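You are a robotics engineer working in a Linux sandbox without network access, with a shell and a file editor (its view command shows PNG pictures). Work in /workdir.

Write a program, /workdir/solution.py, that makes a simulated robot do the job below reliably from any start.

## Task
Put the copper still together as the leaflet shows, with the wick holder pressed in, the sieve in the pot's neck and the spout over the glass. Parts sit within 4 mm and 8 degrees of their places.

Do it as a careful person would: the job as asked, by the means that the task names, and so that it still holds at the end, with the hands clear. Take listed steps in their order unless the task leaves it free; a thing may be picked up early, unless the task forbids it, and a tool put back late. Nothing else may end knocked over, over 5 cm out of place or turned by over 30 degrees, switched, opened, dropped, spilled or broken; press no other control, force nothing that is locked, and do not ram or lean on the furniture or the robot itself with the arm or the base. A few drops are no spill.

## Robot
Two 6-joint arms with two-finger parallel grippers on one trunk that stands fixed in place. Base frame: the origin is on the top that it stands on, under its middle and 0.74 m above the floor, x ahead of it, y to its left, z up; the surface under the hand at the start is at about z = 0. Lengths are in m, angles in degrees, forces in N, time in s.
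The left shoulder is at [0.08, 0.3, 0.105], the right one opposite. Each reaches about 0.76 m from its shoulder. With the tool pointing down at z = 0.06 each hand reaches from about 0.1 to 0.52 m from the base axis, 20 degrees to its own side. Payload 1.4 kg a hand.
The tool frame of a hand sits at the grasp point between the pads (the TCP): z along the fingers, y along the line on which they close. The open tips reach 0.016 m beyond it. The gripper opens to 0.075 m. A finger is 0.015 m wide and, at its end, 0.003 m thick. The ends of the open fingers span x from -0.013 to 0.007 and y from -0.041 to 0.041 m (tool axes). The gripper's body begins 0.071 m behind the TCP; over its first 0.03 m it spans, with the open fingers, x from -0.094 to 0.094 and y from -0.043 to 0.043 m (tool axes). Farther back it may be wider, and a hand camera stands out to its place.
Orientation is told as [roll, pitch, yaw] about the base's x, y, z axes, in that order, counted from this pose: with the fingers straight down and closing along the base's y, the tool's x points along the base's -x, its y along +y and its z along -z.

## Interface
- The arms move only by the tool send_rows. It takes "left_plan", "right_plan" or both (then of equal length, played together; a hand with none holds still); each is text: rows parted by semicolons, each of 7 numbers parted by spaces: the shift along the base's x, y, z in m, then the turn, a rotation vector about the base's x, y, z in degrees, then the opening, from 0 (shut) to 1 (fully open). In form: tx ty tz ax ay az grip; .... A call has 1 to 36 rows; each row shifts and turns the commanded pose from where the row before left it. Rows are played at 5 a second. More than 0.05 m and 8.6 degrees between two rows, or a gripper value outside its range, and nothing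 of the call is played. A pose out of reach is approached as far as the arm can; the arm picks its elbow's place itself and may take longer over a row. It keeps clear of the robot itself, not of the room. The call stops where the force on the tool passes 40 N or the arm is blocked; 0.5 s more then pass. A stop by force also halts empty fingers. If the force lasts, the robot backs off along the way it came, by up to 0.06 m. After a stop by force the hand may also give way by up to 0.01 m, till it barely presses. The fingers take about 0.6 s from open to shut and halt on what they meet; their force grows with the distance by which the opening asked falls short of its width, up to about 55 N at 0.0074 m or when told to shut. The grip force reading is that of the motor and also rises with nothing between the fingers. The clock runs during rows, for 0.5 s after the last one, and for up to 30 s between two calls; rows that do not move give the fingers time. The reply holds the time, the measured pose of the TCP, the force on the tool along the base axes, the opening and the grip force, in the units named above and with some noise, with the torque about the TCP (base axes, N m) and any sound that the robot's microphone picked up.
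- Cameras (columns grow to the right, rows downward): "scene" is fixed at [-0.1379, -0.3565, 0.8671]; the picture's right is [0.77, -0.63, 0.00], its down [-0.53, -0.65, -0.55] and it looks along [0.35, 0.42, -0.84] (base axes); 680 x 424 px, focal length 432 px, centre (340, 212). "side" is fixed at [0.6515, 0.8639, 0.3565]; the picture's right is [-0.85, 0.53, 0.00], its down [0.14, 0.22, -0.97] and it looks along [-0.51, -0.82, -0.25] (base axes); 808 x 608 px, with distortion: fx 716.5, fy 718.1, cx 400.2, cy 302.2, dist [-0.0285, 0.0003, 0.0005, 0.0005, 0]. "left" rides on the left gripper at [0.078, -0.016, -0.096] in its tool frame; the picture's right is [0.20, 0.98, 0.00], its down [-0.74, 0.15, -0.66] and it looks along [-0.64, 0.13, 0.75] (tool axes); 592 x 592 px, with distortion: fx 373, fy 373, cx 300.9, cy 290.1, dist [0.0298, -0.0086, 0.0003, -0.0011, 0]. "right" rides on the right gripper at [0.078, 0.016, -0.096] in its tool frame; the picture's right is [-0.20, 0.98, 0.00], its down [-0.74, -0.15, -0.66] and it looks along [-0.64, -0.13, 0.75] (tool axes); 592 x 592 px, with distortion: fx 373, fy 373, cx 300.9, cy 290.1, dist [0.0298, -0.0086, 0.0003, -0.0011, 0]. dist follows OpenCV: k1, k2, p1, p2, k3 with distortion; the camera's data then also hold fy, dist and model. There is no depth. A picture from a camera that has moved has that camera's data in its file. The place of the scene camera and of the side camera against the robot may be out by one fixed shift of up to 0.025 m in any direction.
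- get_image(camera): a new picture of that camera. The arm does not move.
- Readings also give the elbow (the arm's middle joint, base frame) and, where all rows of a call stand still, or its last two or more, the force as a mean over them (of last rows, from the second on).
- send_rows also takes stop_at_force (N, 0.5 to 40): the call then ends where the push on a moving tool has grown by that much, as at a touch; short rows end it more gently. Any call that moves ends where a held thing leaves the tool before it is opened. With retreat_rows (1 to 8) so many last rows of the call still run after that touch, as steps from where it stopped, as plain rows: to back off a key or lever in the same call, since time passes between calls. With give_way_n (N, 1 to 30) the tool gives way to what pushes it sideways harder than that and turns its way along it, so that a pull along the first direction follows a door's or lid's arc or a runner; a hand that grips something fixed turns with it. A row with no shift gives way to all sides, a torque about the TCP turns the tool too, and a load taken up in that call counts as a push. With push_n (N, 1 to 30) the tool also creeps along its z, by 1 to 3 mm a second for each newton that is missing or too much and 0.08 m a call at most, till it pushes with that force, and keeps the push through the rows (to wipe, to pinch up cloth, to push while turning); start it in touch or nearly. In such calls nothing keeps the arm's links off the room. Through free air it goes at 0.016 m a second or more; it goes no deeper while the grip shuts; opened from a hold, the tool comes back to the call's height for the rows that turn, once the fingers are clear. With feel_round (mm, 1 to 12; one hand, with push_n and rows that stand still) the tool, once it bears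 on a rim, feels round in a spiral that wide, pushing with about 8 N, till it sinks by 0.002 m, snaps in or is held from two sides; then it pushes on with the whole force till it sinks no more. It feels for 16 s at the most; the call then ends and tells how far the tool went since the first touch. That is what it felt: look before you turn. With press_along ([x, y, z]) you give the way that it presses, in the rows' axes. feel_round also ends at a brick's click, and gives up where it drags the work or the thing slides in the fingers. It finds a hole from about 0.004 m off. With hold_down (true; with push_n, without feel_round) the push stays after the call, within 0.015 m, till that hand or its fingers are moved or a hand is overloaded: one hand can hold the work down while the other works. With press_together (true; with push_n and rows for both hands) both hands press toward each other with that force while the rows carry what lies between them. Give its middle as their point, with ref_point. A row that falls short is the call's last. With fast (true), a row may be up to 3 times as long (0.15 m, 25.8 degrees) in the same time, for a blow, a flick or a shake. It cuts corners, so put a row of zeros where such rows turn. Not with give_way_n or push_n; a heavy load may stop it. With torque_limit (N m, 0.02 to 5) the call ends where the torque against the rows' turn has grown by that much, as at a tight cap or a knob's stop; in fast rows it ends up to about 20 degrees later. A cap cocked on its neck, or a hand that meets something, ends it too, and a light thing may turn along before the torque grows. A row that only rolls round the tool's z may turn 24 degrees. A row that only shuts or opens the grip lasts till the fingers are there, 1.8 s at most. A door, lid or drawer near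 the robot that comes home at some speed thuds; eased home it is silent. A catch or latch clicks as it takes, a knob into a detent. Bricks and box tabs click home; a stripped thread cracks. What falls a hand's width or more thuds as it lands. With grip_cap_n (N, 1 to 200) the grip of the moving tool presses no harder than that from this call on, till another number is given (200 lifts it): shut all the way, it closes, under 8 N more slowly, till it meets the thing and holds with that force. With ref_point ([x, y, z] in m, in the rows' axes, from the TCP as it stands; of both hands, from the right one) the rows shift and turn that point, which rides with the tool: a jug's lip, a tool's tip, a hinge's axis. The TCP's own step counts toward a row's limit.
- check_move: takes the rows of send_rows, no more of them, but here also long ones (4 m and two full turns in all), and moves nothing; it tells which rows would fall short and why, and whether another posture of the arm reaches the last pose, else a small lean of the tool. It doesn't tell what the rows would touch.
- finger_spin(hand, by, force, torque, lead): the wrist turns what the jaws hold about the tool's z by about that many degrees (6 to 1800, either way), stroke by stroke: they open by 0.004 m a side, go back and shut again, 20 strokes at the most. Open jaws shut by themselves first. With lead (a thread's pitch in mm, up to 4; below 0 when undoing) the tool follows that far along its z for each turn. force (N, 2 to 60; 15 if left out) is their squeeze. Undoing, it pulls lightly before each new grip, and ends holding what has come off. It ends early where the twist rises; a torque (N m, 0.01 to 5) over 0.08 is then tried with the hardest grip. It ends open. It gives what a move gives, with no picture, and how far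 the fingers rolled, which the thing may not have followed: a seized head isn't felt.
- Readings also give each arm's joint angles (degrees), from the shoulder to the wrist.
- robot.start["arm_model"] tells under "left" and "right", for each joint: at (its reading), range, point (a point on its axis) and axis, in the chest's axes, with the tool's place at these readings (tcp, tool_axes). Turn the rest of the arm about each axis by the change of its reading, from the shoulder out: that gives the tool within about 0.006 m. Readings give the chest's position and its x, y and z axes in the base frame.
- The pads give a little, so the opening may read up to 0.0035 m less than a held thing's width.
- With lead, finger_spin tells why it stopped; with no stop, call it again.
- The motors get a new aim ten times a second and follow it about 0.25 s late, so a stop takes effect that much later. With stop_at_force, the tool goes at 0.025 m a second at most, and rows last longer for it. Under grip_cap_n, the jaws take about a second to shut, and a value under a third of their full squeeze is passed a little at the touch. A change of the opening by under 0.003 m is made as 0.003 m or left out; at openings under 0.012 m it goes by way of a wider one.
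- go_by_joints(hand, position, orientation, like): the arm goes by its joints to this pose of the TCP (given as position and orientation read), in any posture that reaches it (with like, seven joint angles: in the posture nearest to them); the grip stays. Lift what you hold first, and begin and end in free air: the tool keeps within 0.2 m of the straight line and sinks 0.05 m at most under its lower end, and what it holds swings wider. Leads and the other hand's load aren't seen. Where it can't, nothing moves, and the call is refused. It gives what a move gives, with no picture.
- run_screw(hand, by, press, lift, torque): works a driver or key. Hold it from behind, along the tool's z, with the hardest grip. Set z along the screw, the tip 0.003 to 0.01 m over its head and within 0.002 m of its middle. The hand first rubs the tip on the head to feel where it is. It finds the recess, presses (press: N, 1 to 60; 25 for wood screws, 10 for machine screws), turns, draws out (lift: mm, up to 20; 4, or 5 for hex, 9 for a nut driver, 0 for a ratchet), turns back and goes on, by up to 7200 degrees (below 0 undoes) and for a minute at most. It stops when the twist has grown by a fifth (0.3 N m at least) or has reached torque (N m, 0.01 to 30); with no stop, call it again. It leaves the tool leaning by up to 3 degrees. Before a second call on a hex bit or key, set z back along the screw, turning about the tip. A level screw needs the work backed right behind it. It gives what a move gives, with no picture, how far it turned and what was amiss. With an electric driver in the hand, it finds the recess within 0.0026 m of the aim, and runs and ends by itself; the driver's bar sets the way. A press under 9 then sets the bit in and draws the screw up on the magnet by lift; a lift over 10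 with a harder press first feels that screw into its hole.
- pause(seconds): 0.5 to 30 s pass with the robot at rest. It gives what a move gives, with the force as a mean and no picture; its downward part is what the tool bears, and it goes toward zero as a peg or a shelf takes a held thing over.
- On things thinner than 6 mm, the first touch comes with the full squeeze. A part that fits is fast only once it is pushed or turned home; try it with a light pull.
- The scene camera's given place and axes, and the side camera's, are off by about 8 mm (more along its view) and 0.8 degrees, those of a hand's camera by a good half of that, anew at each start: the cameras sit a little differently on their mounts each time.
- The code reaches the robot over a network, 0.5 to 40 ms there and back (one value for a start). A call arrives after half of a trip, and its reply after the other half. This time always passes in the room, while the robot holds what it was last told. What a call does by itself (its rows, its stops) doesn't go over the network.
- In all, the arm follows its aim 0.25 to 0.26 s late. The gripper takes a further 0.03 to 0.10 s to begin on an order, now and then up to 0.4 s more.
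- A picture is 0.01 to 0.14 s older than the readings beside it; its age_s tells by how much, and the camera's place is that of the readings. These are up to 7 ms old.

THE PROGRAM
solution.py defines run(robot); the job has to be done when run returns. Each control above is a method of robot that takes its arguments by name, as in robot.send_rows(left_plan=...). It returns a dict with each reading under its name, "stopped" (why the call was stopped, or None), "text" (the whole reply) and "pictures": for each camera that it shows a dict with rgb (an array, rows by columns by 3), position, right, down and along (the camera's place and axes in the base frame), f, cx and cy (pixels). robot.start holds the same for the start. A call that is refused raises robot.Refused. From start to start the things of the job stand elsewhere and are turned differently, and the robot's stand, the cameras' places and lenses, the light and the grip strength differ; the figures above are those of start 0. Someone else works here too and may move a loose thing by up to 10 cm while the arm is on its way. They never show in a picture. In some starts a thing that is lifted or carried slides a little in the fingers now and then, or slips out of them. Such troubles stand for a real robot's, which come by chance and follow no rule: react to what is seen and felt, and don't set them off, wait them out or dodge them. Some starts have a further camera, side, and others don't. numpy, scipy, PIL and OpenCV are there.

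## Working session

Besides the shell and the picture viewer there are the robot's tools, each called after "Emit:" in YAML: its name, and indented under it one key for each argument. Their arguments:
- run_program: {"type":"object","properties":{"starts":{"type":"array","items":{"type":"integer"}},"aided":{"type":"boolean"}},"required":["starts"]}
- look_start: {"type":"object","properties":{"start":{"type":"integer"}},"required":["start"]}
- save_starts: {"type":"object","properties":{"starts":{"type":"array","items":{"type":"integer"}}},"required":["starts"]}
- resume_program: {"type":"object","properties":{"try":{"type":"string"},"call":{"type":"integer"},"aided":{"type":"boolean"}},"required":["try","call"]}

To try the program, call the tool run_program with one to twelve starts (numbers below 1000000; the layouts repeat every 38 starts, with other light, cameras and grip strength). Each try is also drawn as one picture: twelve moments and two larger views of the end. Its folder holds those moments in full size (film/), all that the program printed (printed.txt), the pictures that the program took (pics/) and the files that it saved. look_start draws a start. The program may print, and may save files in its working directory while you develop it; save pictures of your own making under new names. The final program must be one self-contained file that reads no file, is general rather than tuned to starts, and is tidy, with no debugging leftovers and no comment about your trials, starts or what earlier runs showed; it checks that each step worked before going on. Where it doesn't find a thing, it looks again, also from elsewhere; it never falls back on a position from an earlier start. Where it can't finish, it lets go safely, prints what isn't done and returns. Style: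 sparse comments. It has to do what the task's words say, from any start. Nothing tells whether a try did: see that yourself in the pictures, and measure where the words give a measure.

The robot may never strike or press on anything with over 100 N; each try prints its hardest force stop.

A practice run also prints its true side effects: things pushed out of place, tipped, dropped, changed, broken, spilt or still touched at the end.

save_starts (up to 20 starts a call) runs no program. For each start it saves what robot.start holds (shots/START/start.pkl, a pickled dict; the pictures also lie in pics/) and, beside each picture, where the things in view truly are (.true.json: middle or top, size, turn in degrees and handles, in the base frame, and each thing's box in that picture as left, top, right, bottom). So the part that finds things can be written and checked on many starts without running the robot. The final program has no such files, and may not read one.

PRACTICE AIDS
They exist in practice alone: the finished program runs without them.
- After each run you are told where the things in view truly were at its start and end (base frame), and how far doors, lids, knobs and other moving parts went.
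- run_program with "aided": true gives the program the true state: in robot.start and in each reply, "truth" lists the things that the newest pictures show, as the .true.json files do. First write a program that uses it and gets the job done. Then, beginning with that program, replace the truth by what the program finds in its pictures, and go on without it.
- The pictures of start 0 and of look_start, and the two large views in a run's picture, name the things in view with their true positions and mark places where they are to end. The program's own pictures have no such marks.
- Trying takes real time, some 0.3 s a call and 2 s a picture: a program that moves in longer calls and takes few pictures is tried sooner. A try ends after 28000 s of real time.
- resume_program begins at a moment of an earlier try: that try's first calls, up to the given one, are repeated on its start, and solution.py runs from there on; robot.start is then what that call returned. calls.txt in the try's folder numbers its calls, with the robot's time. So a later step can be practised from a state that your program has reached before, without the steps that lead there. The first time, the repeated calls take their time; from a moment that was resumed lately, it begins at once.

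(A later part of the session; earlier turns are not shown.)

```bash
cd /workdir; cat src/i_job.py
```

```text
from h_plan import *


# ---------------------------------------------------------------- the job

PARKS = DEG * np.array([[turn, -20, 75, 65, 0, 0] for turn in (-70, -35, 0, 35, 70)])
LET_GO = np.r_[[1.5 * MM] * 2, 3 * MM, [2.5 * DEG] * 3]
FEET = {'trivet': LEGS, 'pail': [(0, 0, 0), (25, 0, 0)], 'pipe': [(0, 0, 81), (130, 0, 0)]}
PROBES = MM * np.array([(0, 0, 0), (0, 0, 0), (0, 0, 0), (2, 0, 0), (-2, 0, 0), (0, 2, 0), (0, -2, 0)])
# Grip forces. A hand on a thin end in its socket can lever the tower over, so it grips lightly and soon lets go.
FIRM, GLASS, LIGHT, THIN_ENDS = 200, 30, 6, ('pipe', 'thermometer')
CELLS = np.mgrid[-0.14:0.67:0.04, -0.82:0.83:0.04, 0.02:0.03].reshape(3, -1).T


def feet(name):
    return np.array(FEET.get(name, [(0, 0, 0)])) * MM


def carrying(name):
    return GLASS if name == 'glass' else FIRM


class Job(Driver):
    def __init__(self, robot):
        super().__init__(robot, World())
        self.done, self.unloaded = [], {}
        self.unfound, self.pressed, self.stow = set(), False, False
        self.matches, self.trusted, self.let_fall = {}, set(), set()

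    def play(self, arm, postures, gap=None, **options):
        stopped, name = super().play(arm, postures, gap, **options), arm.load
        if name and (arm.gap < 2 * MM or 'left the tool' in str(stopped)):
            self.drop(arm)
            raise Moved(f'the {name} has slipped out of the hand')
        return stopped

    # ------------------------------------------------------------ looking

    def look(self, arm):
        """Takes a picture in, and forgets the things that are not where they were."""
        world = self.world
        shot = self.robot.get_image(camera=arm.hand)['pictures'][arm.hand]
        sure = [name for name in FIXTURES if world.proof.get(name, 0) > 0.75]
        sight = Sight(world, arm, shot, self.done)
        self.matches = sight.absorb([name for name in (SHAPES if arm.hand in self.trusted else FIXTURES) if name not in sure])
        for name, match in self.matches.items():
            if name in PARTS and not world.holder(name) and (sunk := -lowest(name, world.poses[name])) > 2 * MM:
                world.assume(name, shift(sunk * UP) @ world.poses[name], [1, 1, 0.7 * MM, 1, 1, 1])
            misses, line = world.misses[name], unit(world.centre(name) - sight.eye)
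            if match.score > 0.5 or world.holder(name) or name in sure:
                misses.clear()
            elif match.score < 0.15 and match.shown > 0.6 and match.area > (800 if name in self.done else 250):
                if all(line @ other < 0.9 for other in misses):
                    misses.append(line)
                if len(misses) >= (3 if name in self.done else 1 + (name in SEATS and self.seated(name, PROUD, 2))):
                    world.forget(name)
        self.done = list(takewhile(lambda name: self.seated(name, slack=2), self.done))

    def score(self, name):
        """How well the thing suited the last picture."""
        return self.matches.get(name, Match()).score

    def view(self, points, weights, spans, arms=None, unlike=()):
        """Looks at the points with the free arm that can do it best. Returns that arm, or None."""
        world = self.world
        options = [(*choose_view(world, arm, points, weights, spans, unlike, self.rng), arm)
                   for arm in arms or world.arms.values() if not arm.load]
        for worth, q, arm in sorted(options, key=lambda option: -option[0]):
            try:
                if worth > 0:
                    self.go(arm, q, FULL)
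                    self.look(arm)
                    return arm
            except Trouble as trouble:
                print(trouble)
        return None

    def shown(self, arm, points, spans):
        camera = arm.tool() @ arm.lens()
        return quality(camera, points, spans) * unhidden(self.world, arm, camera[:3, 3], points)

    def inspect(self, name, span=0.2, about=None, end_on=False):
        """Looks at the thing, or at what lies close about these points of it. Returns the arm that did, or None."""
        points = SHAPES[name].balls[:, :3]
        points = points[::7] if about is None else points[cKDTree(about).query(points)[0] < 0.02]
        points, ones = apply(self.world.where(name), points), np.ones(len(points))
        unlike = self.world.where(name)[:3, :2].T if end_on else self.world.misses[name]
        for stretch in np.array([1, 1.3, 1.8]) * max(span, 1.8 * SHAPES[name].radius):
            if arm := self.view(points, ones, ones * stretch, unlike=unlike):
                return arm
        return None

    def find(self, needed, doubted):
        """Looks over the table, and closely at whatever hints at a thing, till all are known and the doubted ones clearly."""
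        world, spans, unseen = self.world, np.array([[0.36], [0.2]]) + 0 * CELLS[:, 0], np.ones((2, len(CELLS)))

        def around(point, width):
            return np.exp(-(norm((CELLS - point)[:, :2]) / width) ** 2)

        for count in range(90):
            for name in PARTS[len(self.done):][:count in (0, 8, 30)]:
                if name in world.last_seen and name not in world.poses and 'board' in world.poses:
                    self.try_seat(name)
            missing = [name for name in SHAPES if name not in world.poses]
            if count == 50:
                self.unfound.update(missing)
            missing = [name for name in missing if name in needed or name not in self.unfound]
            hints = sum(around(world.centre(name), 0.03) for name in doubted if world.proof.get(name, 1) < 0.55) * unseen[1]
            if not missing and (hints.max() < 0.1 or count > 50):
                return
            hints += sum(around(world.clues[name], 0.03) for name in missing if name in world.clues) * unseen[1]
            likely = sum(0.03 + around(apply(world.last_seen[name], SHAPES[name].centre), 0.15) if name in world.last_seen else 1
                         for name in missing)
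            weights = unseen * [[1], [0.04]] * likely * world.on_table(CELLS) + [[0], [25]] * hints
            weights *= world.gaps(CELLS, 0, PARTS, table=False) > -5 * MM
            some = weights > 1e-4 * weights.max()
            arm = self.view(CELLS[some.nonzero()[1]], weights[some], spans[some]) if some.any() else None
            if arm:
                unseen *= 1 - 0.85 * self.shown(arm, CELLS + 0.015 * UP, spans)
            unseen *= np.where(weights == weights.max(), 0.8, 1)
        raise Lost(f'cannot find the {" and the ".join(missing)}')

    def try_seat(self, name):
        """Looks whether a part that was lost is in its seat after all."""
        world, last_seen = self.world, self.world.last_seen[name]
        world.put(name, seat(world, name), 3 * LET_GO)
        if not (self.inspect(name) and self.score(name) > 0.5) and name in world.poses:
            world.forget(name)
        world.last_seen[name] = last_seen

    def seek_spout(self):
        """Looks at the pail from all sides. A spout that stays hidden is taken to be where no picture reached."""
        world = self.world
        turned = world.where('pail') @ spin(2, np.arange(0, 360, 15) * DEG)
        points = apply(turned, SHAPES['pail'].solids[1].path[1:2])[:, 0]
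        unseen, spans = 0.01 + (world.gaps(points, 0, ['pail']) > 0), np.full(len(points), 0.24)
        for _ in range(4):
            if arm := self.view(points, unseen ** 3, spans):
                unseen *= 1 - 0.9 * self.shown(arm, points, spans)
            if world.spout_seen or 'pail' not in world.poses:
                return
        way = apply(inv(world.where('pail')), unseen ** 3 @ points / (unseen ** 3).sum())
        world.poses['pail'] = world.poses['pail'] @ spin(2, np.arctan2(way[1], way[0]))

    def watch(self, arm, doubt=0.25):
        """Looks at how the load lies in the hand. Returns whether that could be told."""
        for scale in (1, 8):
            self.world.shake(arm.load, wobble(self.world.poses[arm.load], arm.tool(), scale * doubt))
            self.look(arm)
            if self.score(arm.load) > 0.55:
                break
        return self.score(arm.load) > 0.45

    def calibrate(self, arm):
        """Looks at the board till it is clear how the hand truly points."""
        world, good = self.world, 0
        for _ in range(12):
            points = CELLS[norm(CELLS - [0.33, 0, 0]) < 0.25]
            if 'board' in world.poses:
                points = apply(world.poses['board'], SHAPES['board'].balls[:, :3])
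            weights = self.rng.random(len(points)) ** 4
            if self.view(points, weights, np.full(len(points), 0.4 - 0.08 * good), [arm]):
                match = self.matches.get('board', Match())
                good += match.score > 0.75 and match.area > 10000
            if good == 2:
                break
        self.trusted.add(arm.hand)

    # ------------------------------------------------------------ single moves

    def make_way(self, arm, postures):
        """Parks the other arm clear of these postures."""
        other = self.world.other(arm)
        points, radii = arm.balls(postures, FULL)
        spots, sizes = other.balls(PARKS, FULL)
        worth = np.minimum([separation(points, radii, spot, sizes).min() for spot in spots], 0.12)
        worth += 3 * self.world.clearance(other, PARKS, FULL, alone=True) - 0.03 * travel(PARKS, other.q)
        if travel(PARKS[worth.argmax()], other.q) > 0.02:
            self.go(other, PARKS[worth.argmax()])

    def withdraw(self, arm, gap):
        self.grip(arm, gap)
        self.reach(arm, arm.tool() @ shift(-BACK * UP), 0.25, grip_cap_n=FIRM)

    def pick(self, name, move):
        """Takes the part up, or from the other hand, unless it turns out to lie elsewhere."""
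        world, arm, giver = self.world, move.arm, self.world.holder(name)
        planned = move.leave @ world.poses[name] if giver else world.poses[name]
        grip, socketed = inv(planned) @ move.take, name in THIN_ENDS and self.seated(name, slack=5)

        def target(back):
            T = world.where(name)
            T = turned_like(name, T, planned) @ grip
            if apart(move.take, T) > 7 * MM:
                raise Moved(f'the {name} lies elsewhere')
            return T @ shift(-back * UP)

        q = arm.solve(move.take @ shift(-np.array([0.12, 0.095, 0.07, BACK])[:, None] * UP))
        if giver:
            self.make_way(giver, giver.solve(move.leave[None]))
            self.go(giver, giver.solve(move.leave))
            self.settle(giver, move.leave, [PADS], 2 * MM)
            self.watch(giver)
        else:
            self.make_way(arm, q)
        for outlook in q[:3][(room(q[:3]) > 2 * DEG) & (world.clearance(arm, q[:3], FULL) > 0.015)][:1]:
            self.go(arm, outlook, FULL)
            self.look(arm)
        self.go(arm, arm.solve(target(BACK)), move.gap)
        self.look(arm)
        way, match = arm.solve(np.array([target(0), target(BACK / 2)])), self.matches.get(name, Match())
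        if match.shown > 0.45 and match.score < 0.58 * world.proof[name]:
            world.mistrust(name)
            raise Moved(f'the {name} does not look as expected')
        if world.clearance(arm, way, move.gap, [name], alone=True, tips=2.5).min() < -4 * MM:
            raise Trouble(f'something is in the way of the {name}')
        self.settle(arm, target(BACK - 5 * MM), np.zeros((1, 3)), 1.5 * MM)
        try:
            self.reach(arm, target(6 * MM), 0.2)
            self.look(arm)
            self.settle(arm, target(0), [move.depth * UP], 0.9 * MM)
            self.grip(arm, 0, grip_cap_n=LIGHT if socketed else carrying(name))
            if arm.gap < 2 * MM or abs(arm.gap + MM - move.width) > (8 if name == 'wick' else 5) * MM:
                world.mistrust(name)
                raise Trouble(f'the fingers missed the {name}')
        except Trouble:
            self.withdraw(arm, move.gap)
            raise
        if giver:
            self.load(arm, self.unload(giver))
            self.withdraw(giver, opening(giver.gap + MM, TIGHT))
            self.watch(arm, 1)
        else:
            taken, world.rested[name] = arm.tool(), world.poses[name]
            self.load(arm, name)
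            self.reach(arm, shift(LIFT * UP) @ taken, 0.15)
            if socketed:
                self.grip(arm, 0, grip_cap_n=FIRM)
            if not self.watch(arm):
                self.reach(arm, taken, 0.1, free=False)
                self.release(arm, move.gap)
                raise Trouble(f'the {name} is not held well')

    def load(self, arm, name):
        T = inv(arm.tool()) @ self.world.where(name)
        self.world.put(name, T, np.repeat([0.5 * MM, 0.3 * DEG], 3), 1)
        self.world.shake(name, about_pads(T, np.diag([0, 1.5 * MM, 0]), 1.5 * DEG * np.eye(3)))
        arm.load, self.unloaded[arm.hand] = name, self.friction[arm.hand].terms[:, 0].copy()
        self.friction[arm.hand].reload()

    def unload(self, arm):
        world, name = self.world, arm.load
        T, arm.load, self.stow = world.where(name), None, False
        world.put(name, T, LET_GO, 0.6)
        world.last_seen[name] = T
        self.friction[arm.hand].reload(self.unloaded[arm.hand])
        return name

    def release(self, arm, gap, fall=0.0):
        name = self.unload(arm)
        self.world.poses[name] = shift(-fall * UP) @ self.world.poses[name]
        self.world.loosen(name, [fall / 2, 0, 0, 0])
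        self.withdraw(arm, gap)
        self.look(arm)

    def drop(self, arm):
        """The load is gone: into its seat if it was just above it, or else who knows where."""
        world, name = self.world, self.unload(arm)
        above = earlier(name) == self.done and norm((world.where(name) - seat(world, name))[:2, 3]) < 0.015
        world.forget(name)
        if above:
            self.reach(arm, arm.tool() @ shift(-BACK * UP), 0.25, grip_cap_n=FIRM)
            self.try_seat(name)

    def lay(self, name, move):
        """Puts the part down on the table."""
        world, arm = self.world, move.arm

        def target(height):
            return shift((height - lowest(name, move.leave @ world.poses[name])) * UP) @ move.leave

        self.make_way(arm, arm.solve(target(LIFT)[None]))
        self.go(arm, arm.solve(target(LIFT)))
        planned = world.poses[name]
        self.watch(arm)
        if apart(planned, world.poses[name]) > 8 * MM:
            raise Moved(f'the {name} has slid in the fingers')
        self.reach(arm, target(4 * MM), 0.2)
        self.sink(arm, target(-MM), lambda: lowest(name, world.where(name)))
        self.release(arm, move.gap)

    def insert(self, name, move):
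        """Lets the part down into its seat."""
        world, arm, depth, thin = self.world, move.arm, SEATS[name][2] * MM, name in THIN_ENDS

        def target(height, aside=np.zeros(3)):
            T = turned_like(name, seat(world, name), move.leave @ world.poses[name])
            return shift(height * UP + aside) @ T @ inv(world.poses[name])

        def hover(height, aside=np.zeros(3)):
            self.settle(arm, target(height, aside), apply(world.poses[name], feet(name)), 0.65 * MM)

        def height():
            return (apply(world.where(name), feet(name)) - apply(seat(world, name), feet(name)))[:, 2].max()

        def watch(doubt=0.25):
            self.stow = not self.watch(arm, doubt)
            if self.stow:
                raise Trouble(f'cannot tell how the {name} lies in the hand')
            if apart(move.leave, target(0)) > 12 * MM:
                raise Moved(f'the {name} has slid in the fingers')

        self.make_way(arm, arm.solve(target(headroom(name))[None]))
        self.go(arm, arm.solve(target(headroom(name) + 0.015)))
        clear, spotter = arm.tool(), None
        watch()
        try:
            if headroom(name) > depth:
                hover(headroom(name) + 4 * MM)
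                watch()
            for count, aside in enumerate(PROBES):
                self.reach(arm, target(depth + (6 if thin else 4) * MM), 0.15)
                if thin and not count:
                    self.grip(arm, 0, grip_cap_n=LIGHT)
                watch()
                if spotter:
                    self.look(spotter)
                elif count or name == 'pipe':
                    spotter = self.inspect(name, about=feet(name))
                hover(depth + 1.5 * MM, aside)
                self.sink(arm, target(max(depth - 7 * MM, -2 * MM), aside),
                          lambda: height() - max(depth - (6.3 if thin else 7) * MM, 0), 0.35 if thin else 0.05)
                world.loosen(arm.hand, ARM_DOUBT[18:])
                watch(0.5)
                if height() < max(depth - 4 * MM, 0.55 * depth):
                    break
            else:
                self.stow = True
                raise Trouble(f'the {name} does not go in')
        except Trouble:
            if arm.load:
                self.reach(arm, shift((clear - arm.tool())[2, 3] * UP) @ arm.tool(), 0.15, free=False)
                self.grip(arm, 0, grip_cap_n=carrying(name))
            raise
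        if thin and name not in self.let_fall:
            self.let_fall.add(name)
        elif height() > MM:
            self.sink(arm, shift(-(height() + 2 * MM) * UP) @ arm.tool(), lambda: height() + 0.5 * MM)
        self.release(arm, move.gap, max(height(), 0) if thin else 0)

    def press(self, name):
        """Pushes the part home with a fingertip on either side of its middle."""
        world = self.world
        arm, frame = plan_press(world, name)

        def target(height):
            if not self.seated(name, PROUD, 2):
                raise Trouble(f'the {name} is not in its seat')
            return shift(apply(world.where(name), [0, 0, COLLAR]) + height * UP) @ frame

        self.make_way(arm, arm.solve(target(BACK)[None]))
        self.go(arm, arm.solve(target(BACK)), STRADDLE)
        self.look(arm)
        self.reach(arm, target(0.012), 0.2)
        self.look(arm)
        self.settle(arm, target(2 * MM), [0.015 * UP], 0.8 * MM)
        above, idle, force, push = arm.tool(), self.force(arm), np.zeros(3), PUSH
        for _ in range(12):
            step = np.clip((force - push * UP) / 1500, -0.012, 0.012) - 0.001 * UP
            self.play(arm, arm.solve(shift(np.linspace(0, step, 4)[[1, 2, 3, 3]]) @ arm.tool(self.aimed(arm))))
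            force = self.force(arm) - idle
            if 'snap' in self.reply['text']:
                push = min(push, max(force[2] + 8, 20))
            if force[2] > push - 2:
                self.pressed = True
                break
        self.reach(arm, above, 0.1, free=False)
        self.reach(arm, shift(BACK * UP) @ above, 0.2)
        world.loosen(name, LET_GO)
        self.look(arm)
        self.pressed = self.pressed and self.seated(name)

    # ------------------------------------------------------------ the steps in their order

    def seated(self, name, proud=0.0, slack=1.0):
        world = self.world
        if not {name, 'board', SEATS[name][0], *(['coil'] if name == 'pipe' else [])} <= set(world.poses) or world.holder(name):
            return False
        if name == 'pail' and not world.spout_seen:
            return False
        T = turned_like(name, seat(world, name), world.where(name))
        marks = [CUP] if name == 'coil' else feet(name) if name in FEET else [SHAPES[name].centre]
        miss = apply(world.where(name), marks) - apply(T, marks)
        miss[:, 2] -= np.clip(miss[:, 2], 0, proud)
        play = MM * np.r_[[np.clip(SEATS[name][2] / 2, 3, 6)] * 2, 3]
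        return norm(miss / play).max() < slack and norm(offset(T, world.where(name))[3:]) < 6 * DEG * slack + 10 * proud

    def accept(self, name):
        T = turned_like(name, seat(self.world, name), self.world.where(name))
        self.world.assume(name, T, [0.5 * MM, 0.5 * MM, 0.3 * MM, *[0.012 if name == 'coil' else 0.005] * 2, 1])
        self.done.append(name)

    def advance(self, name):
        """Takes one step for the sake of this part."""
        world, proud = self.world, PROUD if name == 'wick' and not self.pressed else 0
        self.find([name, *FIXTURES], [] if world.holder(name) or self.seated(name, proud, 5) else [name])
        if not set(earlier(name)) <= set(self.done):
            return
        if name in world.poses and not world.holder(name):
            if name == 'pail' and not world.spout_seen:
                self.seek_spout()
            if name == 'glass' and name in world.last_seen:  # from the side, its ends look alike
                self.inspect(name, end_on=True)
        for span in (0.18, 0.24):
            if self.seated(name, proud, 5) and not (self.seated(name, proud) and self.score(name) > 0.45):
                world.loosen(name, LET_GO)
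                self.inspect(name, span)
        if self.seated(name, proud) and proud:
            self.press(name)
        elif self.seated(name, slack=1.3):
            self.accept(name)
        elif name in world.poses and set(earlier(name)) <= set(self.done):
            self.shift(name, self.stow or (name == 'pail' and not world.spout_seen))

    def shift(self, name, stow):
        """Makes the next move for the sake of this part. Where it fails, the hand is to come another way next time."""
        if not (move := next_move(self.world, name, stow, self.rng)):
            self.world.mistrust(name)
            raise Trouble(f'no way to bring the {name} to its place')
        step, tool = (self.lay if move.lay_by else self.insert, move.leave) if move.arm.load else (self.pick, move.take)
        try:
            step(move.name, move)
        except Trouble as trouble:
            if step == self.pick or not isinstance(trouble, Moved):
                self.world.shunned[move.arm.hand].append(tool)
            raise

    def review(self):
        """Looks the finished still over; a part that is out of its seat has to be done again."""
        for name in ('pipe', 'dome', 'pail', 'trivet'):
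            if name in self.done:
                self.inspect(name, 0.3)
        self.recheck()

    def recheck(self):
        """Looks from other sides at the seated parts that a picture has missed."""
        for name in PARTS * 3:
            if name in self.done and self.world.misses[name]:
                self.inspect(name)
        for name in self.done:
            self.world.misses[name].clear()

    def survey(self):
        for arm in self.world.arms.values():
            if not self.world.poses:
                self.glide(arm, [DEG * np.array([0, 15, 70, 70, 0, 0]), REST])
        for arm in self.world.arms.values():
            self.calibrate(arm)
        self.find(FIXTURES, PARTS)

    def assemble(self):
        effort = Counter()
        while todo := [name for name in PARTS if name not in self.done]:
            effort[todo[0]] += 1
            if effort[todo[0]] > 75:
                raise Lost(f'gave up on the {todo[0]}')
            try:
                if len(self.trusted) < 2:
                    self.survey()
                self.recheck()
                self.advance(todo[0])
                if len(self.done) == len(PARTS):
                    self.review()
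            except Trouble as trouble:
                print(trouble)
                effort[todo[0]] += 2

    def work(self):
        try:
            self.assemble()
        except (Trouble, Lost) as trouble:
            print(trouble)
        for arm in list(self.world.arms.values()) * 3:
            try:
                if arm.load:
                    self.shift(arm.load, True)
                self.make_way(self.world.other(arm), self.world.other(arm).q[None])
            except Trouble as trouble:
                print(trouble)
        todo = [name for name in PARTS if name not in self.done]
        print(f'not in place: {", ".join(todo)}' if todo else 'the still is put together')


def run(robot):
    Job(robot).work()
```

```bash
cd /workdir; cat src/h_plan.py
```

```text
from g_sight import *


# ---------------------------------------------------------------- where the parts belong

# What each part sits on, where on it, and how far it is let down into it (mm).
SEATS = {
    'burner': ('board', (0, 0, 20), 7),
    'wick': ('burner', (0, 0, 20.8), 9.2),
    'trivet': ('board', (0, 0, 20), 12),
    'pot': ('trivet', (0, 0, 60.2), 7.7),
    'sieve': ('pot', (0, 0, 71), 18.7),
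    'column': ('pot', (0, 0, 78.3), 11.6),
    'dome': ('column', (0, 0, 45), 11.8),
    'glass': ('board', (196, 0, 20), 5),
    'pail': ('board', (130, 0, 70), 14),
    'coil': ('pail', (0, 0, 2.5), 30.5),
    'pipe': ('dome', (0, 0, -19.2), 12),
    'thermometer': ('pipe', (0, 0, 116.5), 16.2),
}
FOLDS = {'trivet': 3, 'pail': 1, 'pipe': 1}
NECK, CUP = 74 * MM * UP, 122 * MM * UP


def seat(world, name):
    base, at, _ = SEATS[name]
    p = apply(world.where(base), np.array(at) * MM)
    if name != 'pipe':
        return shift(p) @ spin(2, heading(world.where('board')))
    neck, cup = apply(world.where('dome'), NECK), apply(world.where('coil'), CUP)
    way = unit((cup - neck) * [1, 1, 0])
    spare = (cup - neck) @ way - 130 * MM
    return shift(np.r_[neck[:2], p[2]] + 0.3 * spare * way) @ spin(2, np.arctan2(way[1], way[0]))


def headroom(name):
    """How far above its seat the part is clear of everything."""
    return (87.2 if name == 'coil' else SEATS[name][2]) * MM


def turned_like(name, T, model):
    """T turned about its axis to the model's heading, as far as the part's symmetry allows."""
    angle = heading(inv(T) @ model)
    pitch = 2 * np.pi / FOLDS[name] if name in FOLDS else 1e-6
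    return T @ spin(2, pitch * np.round(angle / pitch))


def unrolled(name, T):
    if name in FOLDS:
        return T
    return pose((spin(2, np.arctan2(T[1, 2], T[0, 2])) @ spin(1, tilt(T)))[:3, :3], T[:3, 3])


# ---------------------------------------------------------------- grips

Zone = namedtuple('Zone', 'width spots cost frame wall turns', defaults=(0, np.eye(4), 0, (0,)))
Grips = namedtuple('Grips', 'frames widths depths costs grace')
BACK, LIFT = 45 * MM, 25 * MM


def on_arc(index):
    path = SHAPES['pipe'].solids[2].path
    way = path[index + 1] - path[index - 1]
    return shift(path[index]) @ spin(1, np.arctan2(way[0], way[2]))


def askew(name):
    """Zones in which the jaws take a small turned part by two opposite corners."""
    rz = SHAPES[name].solids[0].rz
    rz = np.r_[rz, rz * [-1, 1]]
    for angle in DEG * np.arange(15, 91, 15):
        along = rz @ [np.cos(angle), np.sin(angle)]
        a, b = rz[along > along.max() - 1e-6].mean(0), rz[along < along.min() + 1e-6].mean(0)
        if np.ptp(along) > 0.88 * norm(a - b):
            yield Zone(np.ptp(along) / MM, [(0, 11.5)], 3, shift([0, *(a + b) / 2]) @ spin(0, angle))


# The jaws close across the z axis of a zone's frame, or across a wall round it.
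# A spot is a height along that axis and how far beyond the TCP it is held (mm).
ZONES = {
    'burner': [Zone(47.8, [(14, 8), (15, 11), (17, 11), (10, 3)])],
    'wick': [Zone(22, [(15, 11), (18, 11), (17, 8)]), *askew('wick')],
    'trivet': [Zone(10.2, [(63, 3)], wall=42.8, turns=range(0, 120, 15)),
               Zone(7.2, [(35, 6)], 3, shift([0, 0.043, 0]), turns=range(0, 360, 30)),
               *(Zone(9.8, [(0, 4)], 3, spin(2, a * DEG) @ shift([0.0428, 0, 0.063]) @ spin(0, np.pi / 2), turns=(0, 180))
                 for a in (0, 30, 60))],
    'pot': [Zone(48, [(81, 0), (83, 6), (80, 10)])],
    'sieve': [Zone(12.2, [(29, 4), (30, 9), (32, 11)]), Zone(39.6, [(1.2, 10)], 3)],
    'column': [Zone(47.8, [(42, 0), (44, 7), (30, 0)])],
    'dome': [Zone(19, [(67, 4), (68, 9)]), Zone(58.8, [(29, 2)], 2)],
    'glass': [Zone(39.8, [(27, 0), (29, 6), (20, 3)])],
    'pail': [Zone(3.9, [(83, 7)], wall=35.5, turns=range(0, 360, 15)), Zone(71, [(62, 5)], 1, turns=range(0, 360, 15))],
    'coil': [Zone(18, [(102.5, 8), (105, 10), (108, 4)]), Zone(50.6, [(62, -3), (62, 6)], 2), Zone(10, [(22, 8)], 4)],
    'pipe': [*(Zone(9.6, [(0, depth)], cost, on_arc(k), turns=range(0, 360, 30))
               for k, cost in ((12, 0.5), (17, 0), (22, 0.2)) for depth in (2, 12.5)),
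             *(Zone(9.6, [(0, 12.5)], 2.5, on_arc(k), turns=(90, 270)) for k in (7, 28, 33)),
             Zone(12.2, [(122, 4), (122, 11)], 1.5, turns=range(0, 360, 30))],
    'thermometer': [Zone(29.8, [(24.7, 3), (24.7, 8), (23, 11.5), (21, 12)]), *askew('thermometer')],
}
PAD = np.array([(x, 0, z) for z in np.arange(15.5, -35, -4)
                for x in np.linspace(0.71 * z - 16, 6.5, int(7 - z / 5))]) * MM


@cache
def grips(name):
    """The tool's poses in the part's frame at which the hand fits round it."""
    shape, arm, found = SHAPES[name], Arm('left'), []
    rolls = spin(2, np.arange(6) * np.pi / 3 if name == 'coil' else np.zeros(1))

    def distance(frames, points):
        points = apply(frames, points)
        return np.min([shape.distance(apply(T, points.reshape(-1, 3))) for T in rolls], 0).reshape(points.shape[:2])

    for zone in ZONES[name]:
        leans = np.arange(-180, 180, 15 if name == 'pipe' or zone.cost > 2 else 7.5)
        height, depth, side, turn, lean = np.array([(*spot, side, turn, lean) for spot in zone.spots for turn in zone.turns
                                                    for side in {zone.wall, -zone.wall} for lean in leans]).T
        frames = (zone.frame @ spin(2, turn * DEG) @ shift(np.c_[0 * side, side, height] * MM) @ spin(1, lean * DEG)
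                  @ pose(DOWN) @ shift(np.c_[4 * (side != 0), 0 * side, -depth] * MM))
        width = zone.width * MM
        gap = min(width + (22 if zone.wall else 16) * MM, FULL)
        balls, pads = arm.hand_balls(gap), PAD + [0, width / 2 + (3.5 if zone.wall else 0.8) * MM, 0]
        ok, least = np.ones(len(frames), bool), np.where(balls[:, 3] < 11 * MM, min(4 * MM, (gap - width) / 3), 8 * MM)
        for back in (0, 0.012, 0.025):
            ok[ok] = (distance(frames[ok] @ shift(-back * UP), balls[:, :3]) - balls[:, 3] > least).all(1)
        ok[ok] = distance(frames[ok], np.r_[pads, pads * [1, -1, 1]]).min(1) > 0
        v = apply(inv(frames @ arm.lens()), [[0, 0, 0]])[:, 0]
        unseen = np.clip(abs(v[:, 1] / np.maximum(v[:, 2], MM) + 0.2) - 0.4, 0, 0.6)
        unseen += 3 * (name == 'column') * (abs(unit((frames @ arm.lens())[:, :3, 3] - shape.centre)[:, 2]) > 0.88)
        cost = zone.cost + 0.5 * (depth / 11) ** 2 + unseen + (lean / (30 if zone.wall else 150)) ** 2
        found.append([frames[ok], np.full(ok.sum(), width), depth[ok] * MM, cost[ok], np.zeros(ok.sum())])
    return Grips(*map(np.concatenate, zip(*found)))


# ---------------------------------------------------------------- plans

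Move = namedtuple('Move', 'name arm width gap depth take leave lay_by')
Care = namedtuple('Care', 'play clearance room')
EASY, TIGHT, GRAZING = Care(14 * MM, 4 * MM, 3 * DEG), Care(8 * MM, 2 * MM, 2 * DEG), Care(4 * MM, -2.5 * MM, 1.5 * DEG)
LAYS = {name: [spin(1, angle * DEG) for angle in {'wick': (0, 90), 'coil': (90,), 'thermometer': (57, 90, 100)}.get(name, (0,))]
        for name in PARTS}
LAYS['pipe'] = attitudes('pipe', [94])
UNDERSIDE = np.r_[LINK_BALLS[3], CAMERA_BALLS, FINGER_BALLS[[0, 1, -6]]]


def opening(width, care):
    return min(max(width, 10 * MM) + care.play, FULL)


def stations(arm, tools, lift):
    """The postures at the part, drawn back from it, and raised."""
    return arm.solve(np.array([tools, tools @ shift(-BACK * UP), shift(lift * UP) @ tools]))


class Place:
    """A pose of a part, and what it costs each arm to hold it there with each grip and turn."""

    def __init__(self, world, name, T, lift, choice, care, without=()):
        self.world, self.lift, self.choice, self.care, self.without = world, lift, choice, care, [name, *without]
        count = FOLDS.get(name, 24 if abs(T[2, 2]) > 0.99 else 48)
        self.turned, self.centre = T @ spin(2, np.arange(count) * 2 * np.pi / count), apply(T, SHAPES[name].centre)
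        self.cost, self.checked = np.full((2, len(choice.frames), count), np.inf, np.float32), [False, False]
        rows = np.einsum('tj,gjk->gtk', self.turned[:, 2], choice.frames)
        low = rows[..., :3] @ UNDERSIDE[:, :3].T + rows[..., 3:] - UNDERSIDE[:, 3]
        low[..., -3:] -= abs(rows[..., 1:2]) * choice.widths[:, None, None] / 2
        grip, turn = np.nonzero(low.min(-1) > -3 * MM * choice.grace[:, None])
        tools = self.turned[turn] @ choice.frames[grip]
        for k, arm in enumerate(world.arms.values()):
            reach = norm(tools[:, :2, 3] - foot(arm.hand)[:2])
            near = np.flatnonzero(reach < 0.76)
            near = near[room(arm.solve(tools[near])) > 0]
            spare = room(stations(arm, tools[near], lift)).min(0)
            cost = 2 * np.maximum(1 - spare / (15 * DEG), 0) ** 2 + (reach[near] / 0.5) ** 2
            failures = sum(apart(tools[near], tried) < 0.018 for tried in world.shunned[arm.hand] if len(near))
            cost += np.where(failures < (99 if care is GRAZING else 3), 4 * failures, np.inf)
            self.cost[k, grip[near], turn[near]] = np.where(spare > care.room * (1 - choice.grace[grip[near]]), cost, np.inf)
        self.best = self.cost.min(2)
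        points = apply(shift(LIFT / 2 * UP) @ T, SHAPES[name].balls[:, :3])
        if (world.gaps(points, SHAPES[name].balls[:, 3], [*self.without, *FIXTURES, *earlier(name)], table=False) < -MM).any():
            self.best, self.checked = self.best + np.inf, [True, True]

    def check(self, k):
        """Adds the cost of coming close to other things, and of having them in front of the camera."""
        arm = list(self.world.arms.values())[k]
        for width in np.unique(self.choice.widths):
            grip, turn = np.nonzero(np.isfinite(self.cost[k]) & (self.choice.widths == width)[:, None])
            tools = self.turned[turn] @ self.choice.frames[grip]
            at, back, raised = stations(arm, tools, self.lift)
            spare, least = np.full(len(at), FAR), self.care.clearance - 6 * MM * self.choice.grace[grip]
            for q in (at, back, (at + back) / 2, raised):
                for some in np.array_split(np.flatnonzero(spare > least), len(at) // 300 + 1):
                    if len(some):
                        spare[some] = np.minimum(spare[some], self.world.clearance(
                            arm, q[some], opening(width, self.care), self.without, alone=True, tips=2.5))
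            cost = 3 * np.maximum(1 - spare / 0.022, 0) ** 2 + np.maximum(2 - spare / MM, 0)
            sight = apply(tools, np.linspace(arm.lens()[:3, 3], PADS, 5)[1:4])
            cost += 2.5 * (self.world.gaps(np.hstack([sight, sight + LIFT * UP]), 0, self.without) < 4 * MM).any(1)
            self.cost[k, grip, turn] += np.where(spare > least, cost, np.inf)
        self.best, self.checked[k] = self.cost.min(2), True

    def checked_best(self):
        for k in (0, 1):
            if not self.checked[k]:
                self.check(k)
        return self.best

    def tool(self, k, grip):
        return self.turned[self.cost[k, grip].argmin()] @ self.choice.frames[grip]


def earlier(name):
    return PARTS[:PARTS.index(name)]


def lay_bys(world, name, count, avoid):
    """Poses on free parts of the table, clear of some points, in which the part can be put down."""
    grid = apply(world.where('board'), np.mgrid[-0.48:0.6:0.015, -0.27:0.33:0.015, 0.005:0.006].reshape(3, -1).T)
    taken = np.min([world.gaps(grid + z * UP, 0, [name], table=False) for z in (0, 0.025, 0.055)], 0) < 8 * MM
    taken |= ~world.on_table(grid, -0.03)
    cells, shape, lays = grid[~taken, :2], SHAPES[name], LAYS[name]
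    if len(avoid) and world.holder(name) and lowest(name, rested := world.rested[name]) < 5 * MM:
        lays = [*lays, pose(rested[:3, :3])] if abs(tilt(np.array(lays)) - tilt(rested)).min() > 10 * DEG else lays
    reach = np.sort([norm(cells - foot(hand)[:2]) for hand in SIDE], 0)
    free = np.min([cKDTree(grid[taken, :2]).query(cells)[0], reach[0] - 0.11, norm(cells) - 0.08], 0)
    worth = 10 * np.minimum(free, 0.11) - 4 * abs(reach[0] - 0.35) - 3 * np.maximum(reach[1] - 0.45, 0)
    size = max(norm(apply(R, shape.balls[:, :3] - shape.centre)[:, :2]).max() for R in lays)
    worth[(free < size + 0.01) | (reach[0] < 0.17)] = -np.inf
    for point in avoid:
        worth[norm(cells - point[:2]) < size + 0.13] = -np.inf
    found = []
    for _ in range(count):
        if worth.max() == -np.inf:
            break
        cell = cells[worth.argmax()]
        worth[norm(cells - cell) < 0.28 / np.sqrt(count)] = -np.inf
        for R in lays:
            for yaw in np.arange(0, 360 / FOLDS.get(name, 1), 30 if name in FOLDS or abs(R[2, 2]) < 0.999 else 360):
                T = spin(2, yaw * DEG) @ R
                found.append(shift([*cell - apply(T, shape.centre)[:2], -lowest(name, T)]) @ T)
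    return found


def cheapest(places, goals, in_hand, price):
    """The cheapest moves to one of the first places, each as (from, arm, grip, to), and their cost."""
    costs, legs, source, best = np.array([place.best for place in places]), [], None, ([], np.inf)
    for _ in range(4):
        down = (in_hand + costs).reshape(len(places), -1)
        legs.append((down.argmin(1), source))
        if down[:goals].min() < best[1]:
            moves, to = [], down[:goals].min(1).argmin()
            for how, origin in legs[::-1]:
                k, grip = divmod(how[to], costs.shape[2])
                moves.insert(0, (None if origin is None else origin[k, grip], k, grip, to))
                to = moves[0][0]
            best = moves, down[:goals].min()
        up = down.min(1)[:, None, None] + costs + price
        up[:goals] = np.inf
        source, in_hand = up.argmin(0), up.min(0)
    return best


def hands_apart(arms, frames, widths, care):
    """Whether two hands fit round one part together, and each can draw back from it."""
    a, b = (np.r_[arm.hand_balls(width), arm.hand_balls(opening(width, care))] for arm, width in zip(arms, widths))
    between = shift(np.array([0, 0.02, 0])[:, None] * UP) @ inv(frames[0]) @ frames[1] @ shift(-np.array([0, 0, 0.02])[:, None] * UP)
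    return separation(apply(between, b[:, :3]), 1.4 * b[:, 3], a[:, :3], 1.4 * a[:, 3]).min() > care.clearance / 2


def meeting(world, name, arms, frames, care, rng):
    """The cost of the best pose in mid-air at which both arms can hold the part with these grips, and that pose."""
    T = pose(Rotation.random(1500, rng).as_matrix(), rng.uniform([0.12, -0.3, 0.08], [0.5, 0.3, 0.28], (1500, 3)))
    T = T[world.on_table(T[:, :3, 3], -0.05)] @ shift(-SHAPES[name].centre)
    for arm, frame in zip(arms, frames):
        T = T[room(arm.solve(T @ frame)) > 2 * care.room]
    q = [arm.solve(T @ frame @ shift(-np.array([0, BACK])[:, None, None] * UP)) for arm, frame in zip(arms, frames)]
    spare, shape = np.minimum(*map(room, q)).min(0), SHAPES[name].balls
    if not len(T):
        return np.inf, None
    (a, ra), (b, rb) = (arm.balls(postures[0], FULL) for arm, postures in zip(arms, q))
    links_end = sum(map(len, LINK_BALLS[:3]))
    clear = np.min([separation(a, ra, b[:, :links_end], rb[:links_end]), separation(b, rb, a[:, :links_end], ra[:links_end]),
                    world.gaps(apply(T, shape[:, :3]), shape[:, 3], [name]).min(1),
                    *(world.clearance(arm, some, FULL, [name], alone=True) for arm, both in zip(arms, q) for some in both)], 0)
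    cost = 3 * np.maximum(1 - spare / (20 * DEG), 0) ** 2 + 3 * np.maximum(1 - clear / FAR, 0) ** 2 + 5 * T[:, 2, 3]
    cost[(spare < 2 * care.room) | (clear < 0.02)] = np.inf
    return cost.min(), T[cost.argmin()]


def hand_over(world, name, choice, care, holding, finishing, rng):
    """A pass from hand to hand, given what each grip costs before and after it: the giver, both grips and both tools' poses."""
    arms, count, found = list(world.arms.values()), FOLDS.get(name, 24), []
    cost = holding[:, :, None] + finishing[::-1, None]
    if cost.min() == np.inf:
        return None
    odds = np.exp((cost.min() - cost) / 2).ravel()
    for k, i, j in zip(*np.unravel_index(rng.choice(len(odds), 2000, p=odds / odds.sum()), cost.shape)):
        pair, frames = (arms[k], arms[1 - k]), (choice.frames[i], spin(2, 2 * np.pi * rng.integers(count) / count) @ choice.frames[j])
        if frames[0][:3, 2] @ frames[1][:3, 2] < 0.4 and hands_apart(pair, frames, choice.widths[[i, j]], care):
            found.append((*meeting(world, name, pair, frames, care, rng), k, i, j, frames))
        if len(found) > 150 or sum(option[0] < np.inf for option in found) > 15:
            break
    price, T, k, i, j, frames = min(found, key=lambda option: option[0] + cost[option[2:5]], default=[np.inf] * 6)
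    return (k, i, j, T @ frames[0], T @ frames[1]) if price < np.inf else None


def plan(world, name, care, without=(), avoid=(), rng=None):
    """The first move on the part's way to its seat, or else to a place clear of the points to avoid. With rng, by a hand-over."""
    arms, holder, choice = list(world.arms.values()), world.holder(name), grips(name)
    price, start, found = choice.costs + 4, None, (None, np.inf)

    def move(k, grip, take, leave, lay_by):
        return Move(name, arms[k], choice.widths[grip], opening(choice.widths[grip], care), choice.depths[grip], take, leave, lay_by)

    if holder:
        choice = Grips(*(np.r_[a, [b]] for a, b in zip(choice, (inv(world.poses[name]), holder.gap + MM, 0, 0, 1))))
        price = np.r_[price, np.inf]
    else:
        start = Place(world, name, unrolled(name, world.where(name)), LIFT, choice, care, without)
        if start.checked_best().min() == np.inf:
            return None
    in_hand = np.full((2, len(price)), np.inf) if holder else start.best + price
    if holder:
        in_hand[arms.index(holder), -1] = 6
    places = [] if len(avoid) else [Place(world, name, seat(world, name), headroom(name) + 0.015, choice, care, without)]
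    if rng:
        places += [Place(world, name, T, LIFT, choice, care) for T in lay_bys(world, name, 6, ()) if T[2, 2] > 0.999]
        finishing = np.min([place.checked_best() + 8 * (place is not places[0]) for place in places], 0) + price
        if not (way := hand_over(world, name, choice, care, in_hand, finishing, rng)):
            return None
        k, i, j, giving, taking = way
        return move(1 - k, j, taking, giving, True) if holder else move(k, i, start.tool(k, i), giving, True)
    for count, enough in ((0, 12), (6, 19), (24, np.inf)):
        places += [Place(world, name, T, LIFT, choice, care, without) for T in lay_bys(world, name, count, avoid)]
        while places:
            moves, cost = cheapest(places, len(places) if len(avoid) else 1, in_hand, price)
            open_points = [(places[j], k) for i, k, _, to in moves for j in (i, to) if j is not None and not places[j].checked[k]]
            if moves and not open_points:
                _, k, grip, to = moves[0]
                found = move(k, grip, start and start.tool(k, grip), places[to].tool(k, grip), to > 0 or len(avoid) > 0), cost
            if not open_points:
                break
            open_points[0][0].check(open_points[0][1])
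        if found[1] < enough:
            break
    return found[0]


def next_move(world, name, stow, rng):
    """The next move with this part or with another that is in its way, or None. To stow is to put a load down."""
    loads = [arm.load for arm in world.arms.values() if arm.load]
    points = world.where('board')[None, :3, 3] if name in loads else np.array([world.centre(name), seat(world, name)[:3, 3]])

    def attempt(part, without=(), aside=False):
        avoid = points if aside or part != name else ()
        for chance in (None,) if len(avoid) else (None, rng):
            for care in (EASY, TIGHT):
                if move := plan(world, part, care, without, avoid, chance):
                    return move

    for aside in (stow, not stow) if loads else (stow,):
        if move := attempt(loads[0] if loads else name, aside=aside):
            return move
    loose = [part for part in PARTS[PARTS.index(name) + 1:] if part in world.poses and not loads]
    nearness = {part: norm(apply(world.where(part), SHAPES[part].balls[:, :3])[:, None, :2] - points[:, :2]).min() for part in loose}
    loose = [part for part in sorted(loose, key=nearness.get) if nearness[part] < 0.16]
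    for count in range(1, len(loose) + 1):
        if attempt(name, loose[:count]):
            for part in loose[count - 1::-1]:
                if move := attempt(part):
                    return move
    for avoid in ((), points)[::-1 if stow else 1]:
        if move := plan(world, loads[0] if loads else name, GRAZING, (), avoid):
            return move
    return None


COLLAR, PROUD, STRADDLE, PUSH = 20.8 * MM, 12 * MM, 10 * MM, 32


def plan_press(world, name):
    """The arm, and the tool's pose from the top of the part, for a push with the fingertips."""
    yaw, lean = DEG * np.mgrid[0:360:15, -40:31:10].reshape(2, -1)
    frames = spin(2, yaw) @ spin(1, lean) @ pose(DOWN) @ shift(np.c_[5 * np.sign(lean), 0 * lean, 0 * lean - 15.5] * MM)
    tools, options = shift(apply(world.where(name), [0, 0, COLLAR])) @ frames, []
    for arm in world.arms.values():
        q = arm.solve(shift(np.array([-0.05, 0, BACK])[:, None, None] * UP) @ tools)
        spare = np.min([world.clearance(arm, some, STRADDLE, [name], alone=True) for some in q[1:]], 0)
        cost = (lean / 0.5) ** 2 + norm(tools[:, :2, 3] - foot(arm.hand)[:2]) - np.minimum(room(q).min(0), 0.2) * 5
        cost[(room(q).min(0) < 2 * DEG) | (spare < 4 * MM)] = np.inf
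        options.append((cost.min(), arm, frames[cost.argmin()]))
    cost, arm, frame = min(options, key=lambda option: option[0])
    if cost == np.inf:
        raise Trouble(f'no way to press the {name}')
    return arm, frame
```

```bash
cd /workdir; cat dev/mont.py; cat dev/wrap.py; cat dev/replay.py | head -60; cat dev/again.py | head -40
```

```text
import cv2,numpy as np,glob,sys
def mont(ims,cols,out,size=None,labels=None):
    o=[]
    for i,im in enumerate(ims):
        if isinstance(im,str): im=cv2.imread(im)
        im=np.ascontiguousarray(im)
        if size: im=cv2.resize(im,size if isinstance(size,tuple) else (size,size),interpolation=cv2.INTER_AREA if (size if not isinstance(size,tuple) else size[0])<im.shape[1] else cv2.INTER_CUBIC)
        if labels: cv2.putText(im,str(labels[i]),(4,18),0,.6,(0,255,0),2)
        o.append(im)
    while len(o)%cols: o.append(0*o[0])
    cv2.imwrite(out,np.vstack([np.hstack(o[i:i+cols]) for i in range(0,len(o),cols)]))
if __name__=='__main__':
    f=sys.argv[4:]
    mont([cv2.imread(x)[::-1,::-1] if ('left' in x or 'right' in x) else cv2.imread(x) for x in f],int(sys.argv[2]),sys.argv[1],int(sys.argv[3]),[x.split('/')[-1][:-4] for x in f])
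"""Development only: runs the job with a log, snapshots and errors against the truth."""
import os; os.environ.setdefault('OPENBLAS_NUM_THREADS','1')
from truth import *
import still,pickle,time,traceback,functools,resource,glob,builtins
cv2.setNumThreads(1)
np.set_printoptions(precision=1,suppress=True,linewidth=250)
LOG=[None]
def log(*a):
    LOG[0]=LOG[0] or open('log.txt','a')
    builtins.print(*a,file=LOG[0],flush=True)
def say(*a): log('!!',*a)
still.print=say
class Spy:
    def __init__(s,robot): s.r=robot; s.start=robot.start; s.Refused=robot.Refused; s.n=0; s.pics=0; s.truth=robot.start.get('truth'); s.t=0; s.known={}
    def __getattr__(s,k):
        f=getattr(s.r,k)
        def call(**kw):
            s.n+=1; r=f(**kw)
            if k=='get_image': s.pics+=1; s.truth=r.get('truth'); s.shot=r['pictures'][kw['camera']]; s.known.update({NAMES[t['name']]:t for t in s.truth or [] if t['name'] in NAMES})
            else:
                s.t=r.get('t',s.t)
                for h in SIDE:
                    if h+'_plan' in kw:
                        with open('trace.txt','a') as fo: builtins.print(s.n,h[0],kw[h+'_plan'].count(';')+1,'cmd',np.array([x.split() for x in kw[h+'_plan'].split(';')],float)[:,:6].sum(0)*[1e3,1e3,1e3,1,1,1],'at',np.array(r[h+'_position'])*1e3,np.array(r[h+'_orientation']),'F',np.array(r[h+'_contact_force']),'gap %.1f'%(r[h+'_finger_gap']*1e3),file=fo)
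                if r.get('stopped'): log('   STOP',r['stopped'])
                if 'out of reach' in r['text']: log('   REACH',[l for l in r['text'].split('\n') if 'reach' in l][0][:300],[(np.array(r[h+'_joint angles'])).round().tolist() for h in SIDE])
                extra=[l for l in r['text'].split('\n') if 'sound' in l or 'heard' in l]
                if extra: log('   SOUND',extra)
            return r
        return call
def mid(n): return np.array([{'pail':.013,'pipe':.065}.get(n,0),0,(SHAPES[n].high[2])/2])
def errors(w,truth,names):
    out=[]
    for t in truth or []:
        n=NAMES.get(t['name'])
        if n in names and n in w.poses and n!='leaflet':
            T=w.where(n); out.append('%s%s/%.1f(%.1f)'%(n[:4],(1e3*(apply(T,mid(n))-t['centre'])).round(1),tilt(T)/DEG,t['tilt']))
    return ' '.join(out)
class Logged(Job):
    focus=None
    def __getstate__(s): return {k:v for k,v in s.__dict__.items() if k not in('robot','reply')}
    def look(s,arm,*a,**k):
        w=s.world; before=pickle.dumps(w); t=time.process_time(); known=set(w.poses)
        super().look(arm,*a,**k); m=s.matches; r=s.robot
        os.makedirs('looks',exist_ok=True)
        pickle.dump(dict(before=before,after=pickle.dumps(w),hand=arm.hand,done=list(s.done),truth=r.truth,call=r.n,shot={k:v for k,v in r.shot.items() if k!='rgb'}),open('looks/%03d.pkl'%r.pics,'wb'))
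        names=[s.focus,SEATS[s.focus][0]] if s.focus else list(set(w.poses)-known)
        log('  pic',r.pics,'c%d'%r.n,arm.hand[0],'%.1fs'%(time.process_time()-t),' '.join('%s:%.2f/%d'%(n[:4],m[n].score,m[n].area) for n in m if n in names or (m[n].score<.5 and m[n].area>100)),'|',errors(w,r.truth,names))
        return m
    def advance(s,name,*a):
        s.focus=name; os.makedirs('snaps',exist_ok=True); pickle.dump(s,open('snaps/%04d_%s.pkl'%(s.robot.n,name),'wb'))
        log('ADVANCE',name,'call',s.robot.n,'t %.0f'%s.robot.t,'cpu %.0f'%time.process_time()); return super().advance(name,*a)
def traced(name):
    f=getattr(Job,name)
    def g(s,*a,**k):
        log(' ',name,*[x if isinstance(x,str) else x.hand if isinstance(x,Arm) else '' for x in a]); return f(s,*a,**k)
    setattr(Logged,name,g)
_forget=World.forget
def forgot(w,name):
    log('  FORGET',name); _forget(w,name)
World.forget=forgot
_knocked=Sight.pushed
def knocked(s,name,old,d):
    f=_knocked(s,name,old,d)
    if f: log('  KNOCKED',name,'%.2f -> %.2f'%(old.score,f.match.score),1e3*offset(s.world.where(name),f.pose)[:3])
    return f
Sight.pushed=knocked
for n in('try_seat','seek_spout','pick','lay','insert','release','inspect','press','drop'):
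    if hasattr(Job,n): traced(n)
_plan=still.next_move
def planned(world,name,*a):
    t=time.process_time(); m=_plan(world,name,*a)
    if m is None: return m
    log('  plan',m.name,m.arm.hand,'w %.0f gap %.0f d %.0f'%(m.width*1e3,m.gap*1e3,m.depth*1e3),'lay' if m.lay_by else 'seat','lean',None if m.take is None else round(180-tilt(m.take)/DEG),round(180-tilt(m.leave)/DEG),'%.1fs'%(time.process_time()-t)); return m
still.next_move=planned
def finish(job):
    w=job.world; pickle.dump(job,open('end.pkl','wb'))
    print('t %.0f calls %d pics %d cpu %.0f MB %d'%(job.robot.t,job.robot.n,job.robot.pics,time.process_time(),resource.getrusage(0).ru_maxrss/1e3),'todo',[n for n in PARTS if n not in job.done][:3])
def align(w,tr):
    n=[k for k in tr if k in w.poses and k!='leaflet']; A=np.array([apply(w.where(k),mid(k)) for k in n]); B=np.array([tr[k]['centre'] for k in n])
    R=Rotation.align_vectors((B-B.mean(0))*[1,1,0],(A-A.mean(0))*[1,1,0])[0]; E=R.apply(A-A.mean(0))-(B-B.mean(0))
    return ' '.join('%s %.0f/%.0f'%(k[:4],1e3*norm(e),tilt(w.where(k))/DEG-tr[k]['tilt']) for k,e in zip(n,E) if norm(e)>.0025 or abs(tilt(w.where(k))/DEG-tr[k]['tilt'])>5)
def survey(robot):
    spy=Spy(robot); job=Logged(spy)
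    try:
        for arm in job.world.arms.values(): job.glide(arm,[DEG*np.array([0,15,70,70,0,0]),REST])
        job.find(FIXTURES,list(SHAPES))
    except Exception: log(traceback.format_exc()); print(traceback.format_exc()[-300:])
    print('off:',align(job.world,spy.known),'weak',{k:round(v,2) for k,v in job.world.proof.items() if v<.55}); finish(job)
def run(robot,snap=None):
    spy=Spy(robot)
    if snap:
        job=pickle.load(open(snap,'rb')); job.robot=spy; job.reply=robot.start
    else: job=Logged(spy)
    try: job.work()
    except Exception: log(traceback.format_exc()); print(traceback.format_exc()[-400:])
    finish(job)
"""replay.py RUN[:count] ...: takes a run's pictures in again, from nothing"""
from wrap import *
import rv,sys
class Film:
    Refused=Exception
    def __init__(s): s.start=Fake().start
    def get_image(s,camera): return {'pictures':{camera:s.shot}}
def frames(d):
    if os.path.exists(d+'/log.pkl'):
        import label
        for l in label.shots(d): yield l['hand'],l['q'],l['gap'],l['pic'],l['truth']
    else:
        for k,f in enumerate(rv.files(d)):
            l=pickle.load(open(d+'/looks/%03d.pkl'%(k+1),'rb')); w=pickle.loads(l['before']); l['shot']['rgb']=cv2.imread(f)[:,:,::-1].copy()
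            yield l['hand'],{h:a.q for h,a in w.arms.items()},{h:a.gap for h,a in w.arms.items()},l['shot'],l['truth']
def replay(d,count,verbose=False):
    j=Job(Film()); j.trusted=set(SIDE); w=j.world; known={}; ims=[]; t0=time.process_time()
    for k,(hand,q,gap,shot,truth) in enumerate(frames(d)):
        if k>=count: break
        for h,a in w.arms.items(): w.move(a,q[h],gap[h])
        j.robot.shot=shot; old=set(w.poses); m=j.look(w.arms[hand]); known.update({NAMES[t['name']]:t for t in truth or [] if t['name'] in NAMES})
        if verbose:
            builtins.print(k+1,hand[0],' '.join('%s%s:%.2f/%d'%('+'*(n not in old),n[:4],v.score,v.area) for n,v in m.items() if v.area>50),'LOST' if old-set(w.poses) else '',old-set(w.poses) or '')
            if k<9: ims.append(rv.draw(Sight(w,w.arms[hand],shot))[::-1,::-1].copy())
    lf=known.get('leaflet')
    builtins.print(d[-11:],'%.0fs'%(time.process_time()-t0),'missing',[n for n in SHAPES if n not in w.poses],'off',align(w,known),'leaf',lf and 'leaflet' in w.poses and (1e3*(w.poses['leaflet'][:2,3]-lf['centre'][:2])).round(),'pipe',errors(w,known.values(),['pipe']),flush=True)
    if ims: rv.mont.mont(ims,3,'/workdir/tmp/a.jpg',(592,448))
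if __name__=='__main__':
    for a in sys.argv[1:]:
        a,_,c=a.partition(':'); replay(glob.glob('/workdir/runs/*'+a)[-1],int(c or 99),len(sys.argv)==2)
from slips import *
import wrap
class Again(Slippy):
    def look(s,arm):
        s.k+=1
        if s.k>123: raise SystemExit
        l=pickle.load(open('/workdir/runs/028_start214/looks/%03d.pkl'%s.k,'rb')); w=pickle.loads(l['after']); s.robot.n+=1
        log('pic',s.k,l['call'],s.robot.n,(arm.q-w.arms[arm.hand].q)/DEG,'lead',s.friction['right'].terms.T.ravel()/DEG)
        s.world.poses,s.world.cov=w.poses,w.cov
        for h in SIDE: s.world.arms[h].error=w.arms[h].error
        return {'pipe':Match(.8)}
def run(robot):
    job=pickle.load(open('/workdir/runs/028_start214/snaps/0381_pipe.pkl','rb')); job.__class__=Again; job.robot=Spy(robot); job.robot.n=381; job.reply=robot.start; job.k=111
    try: job.work()
    except SystemExit: pass
```

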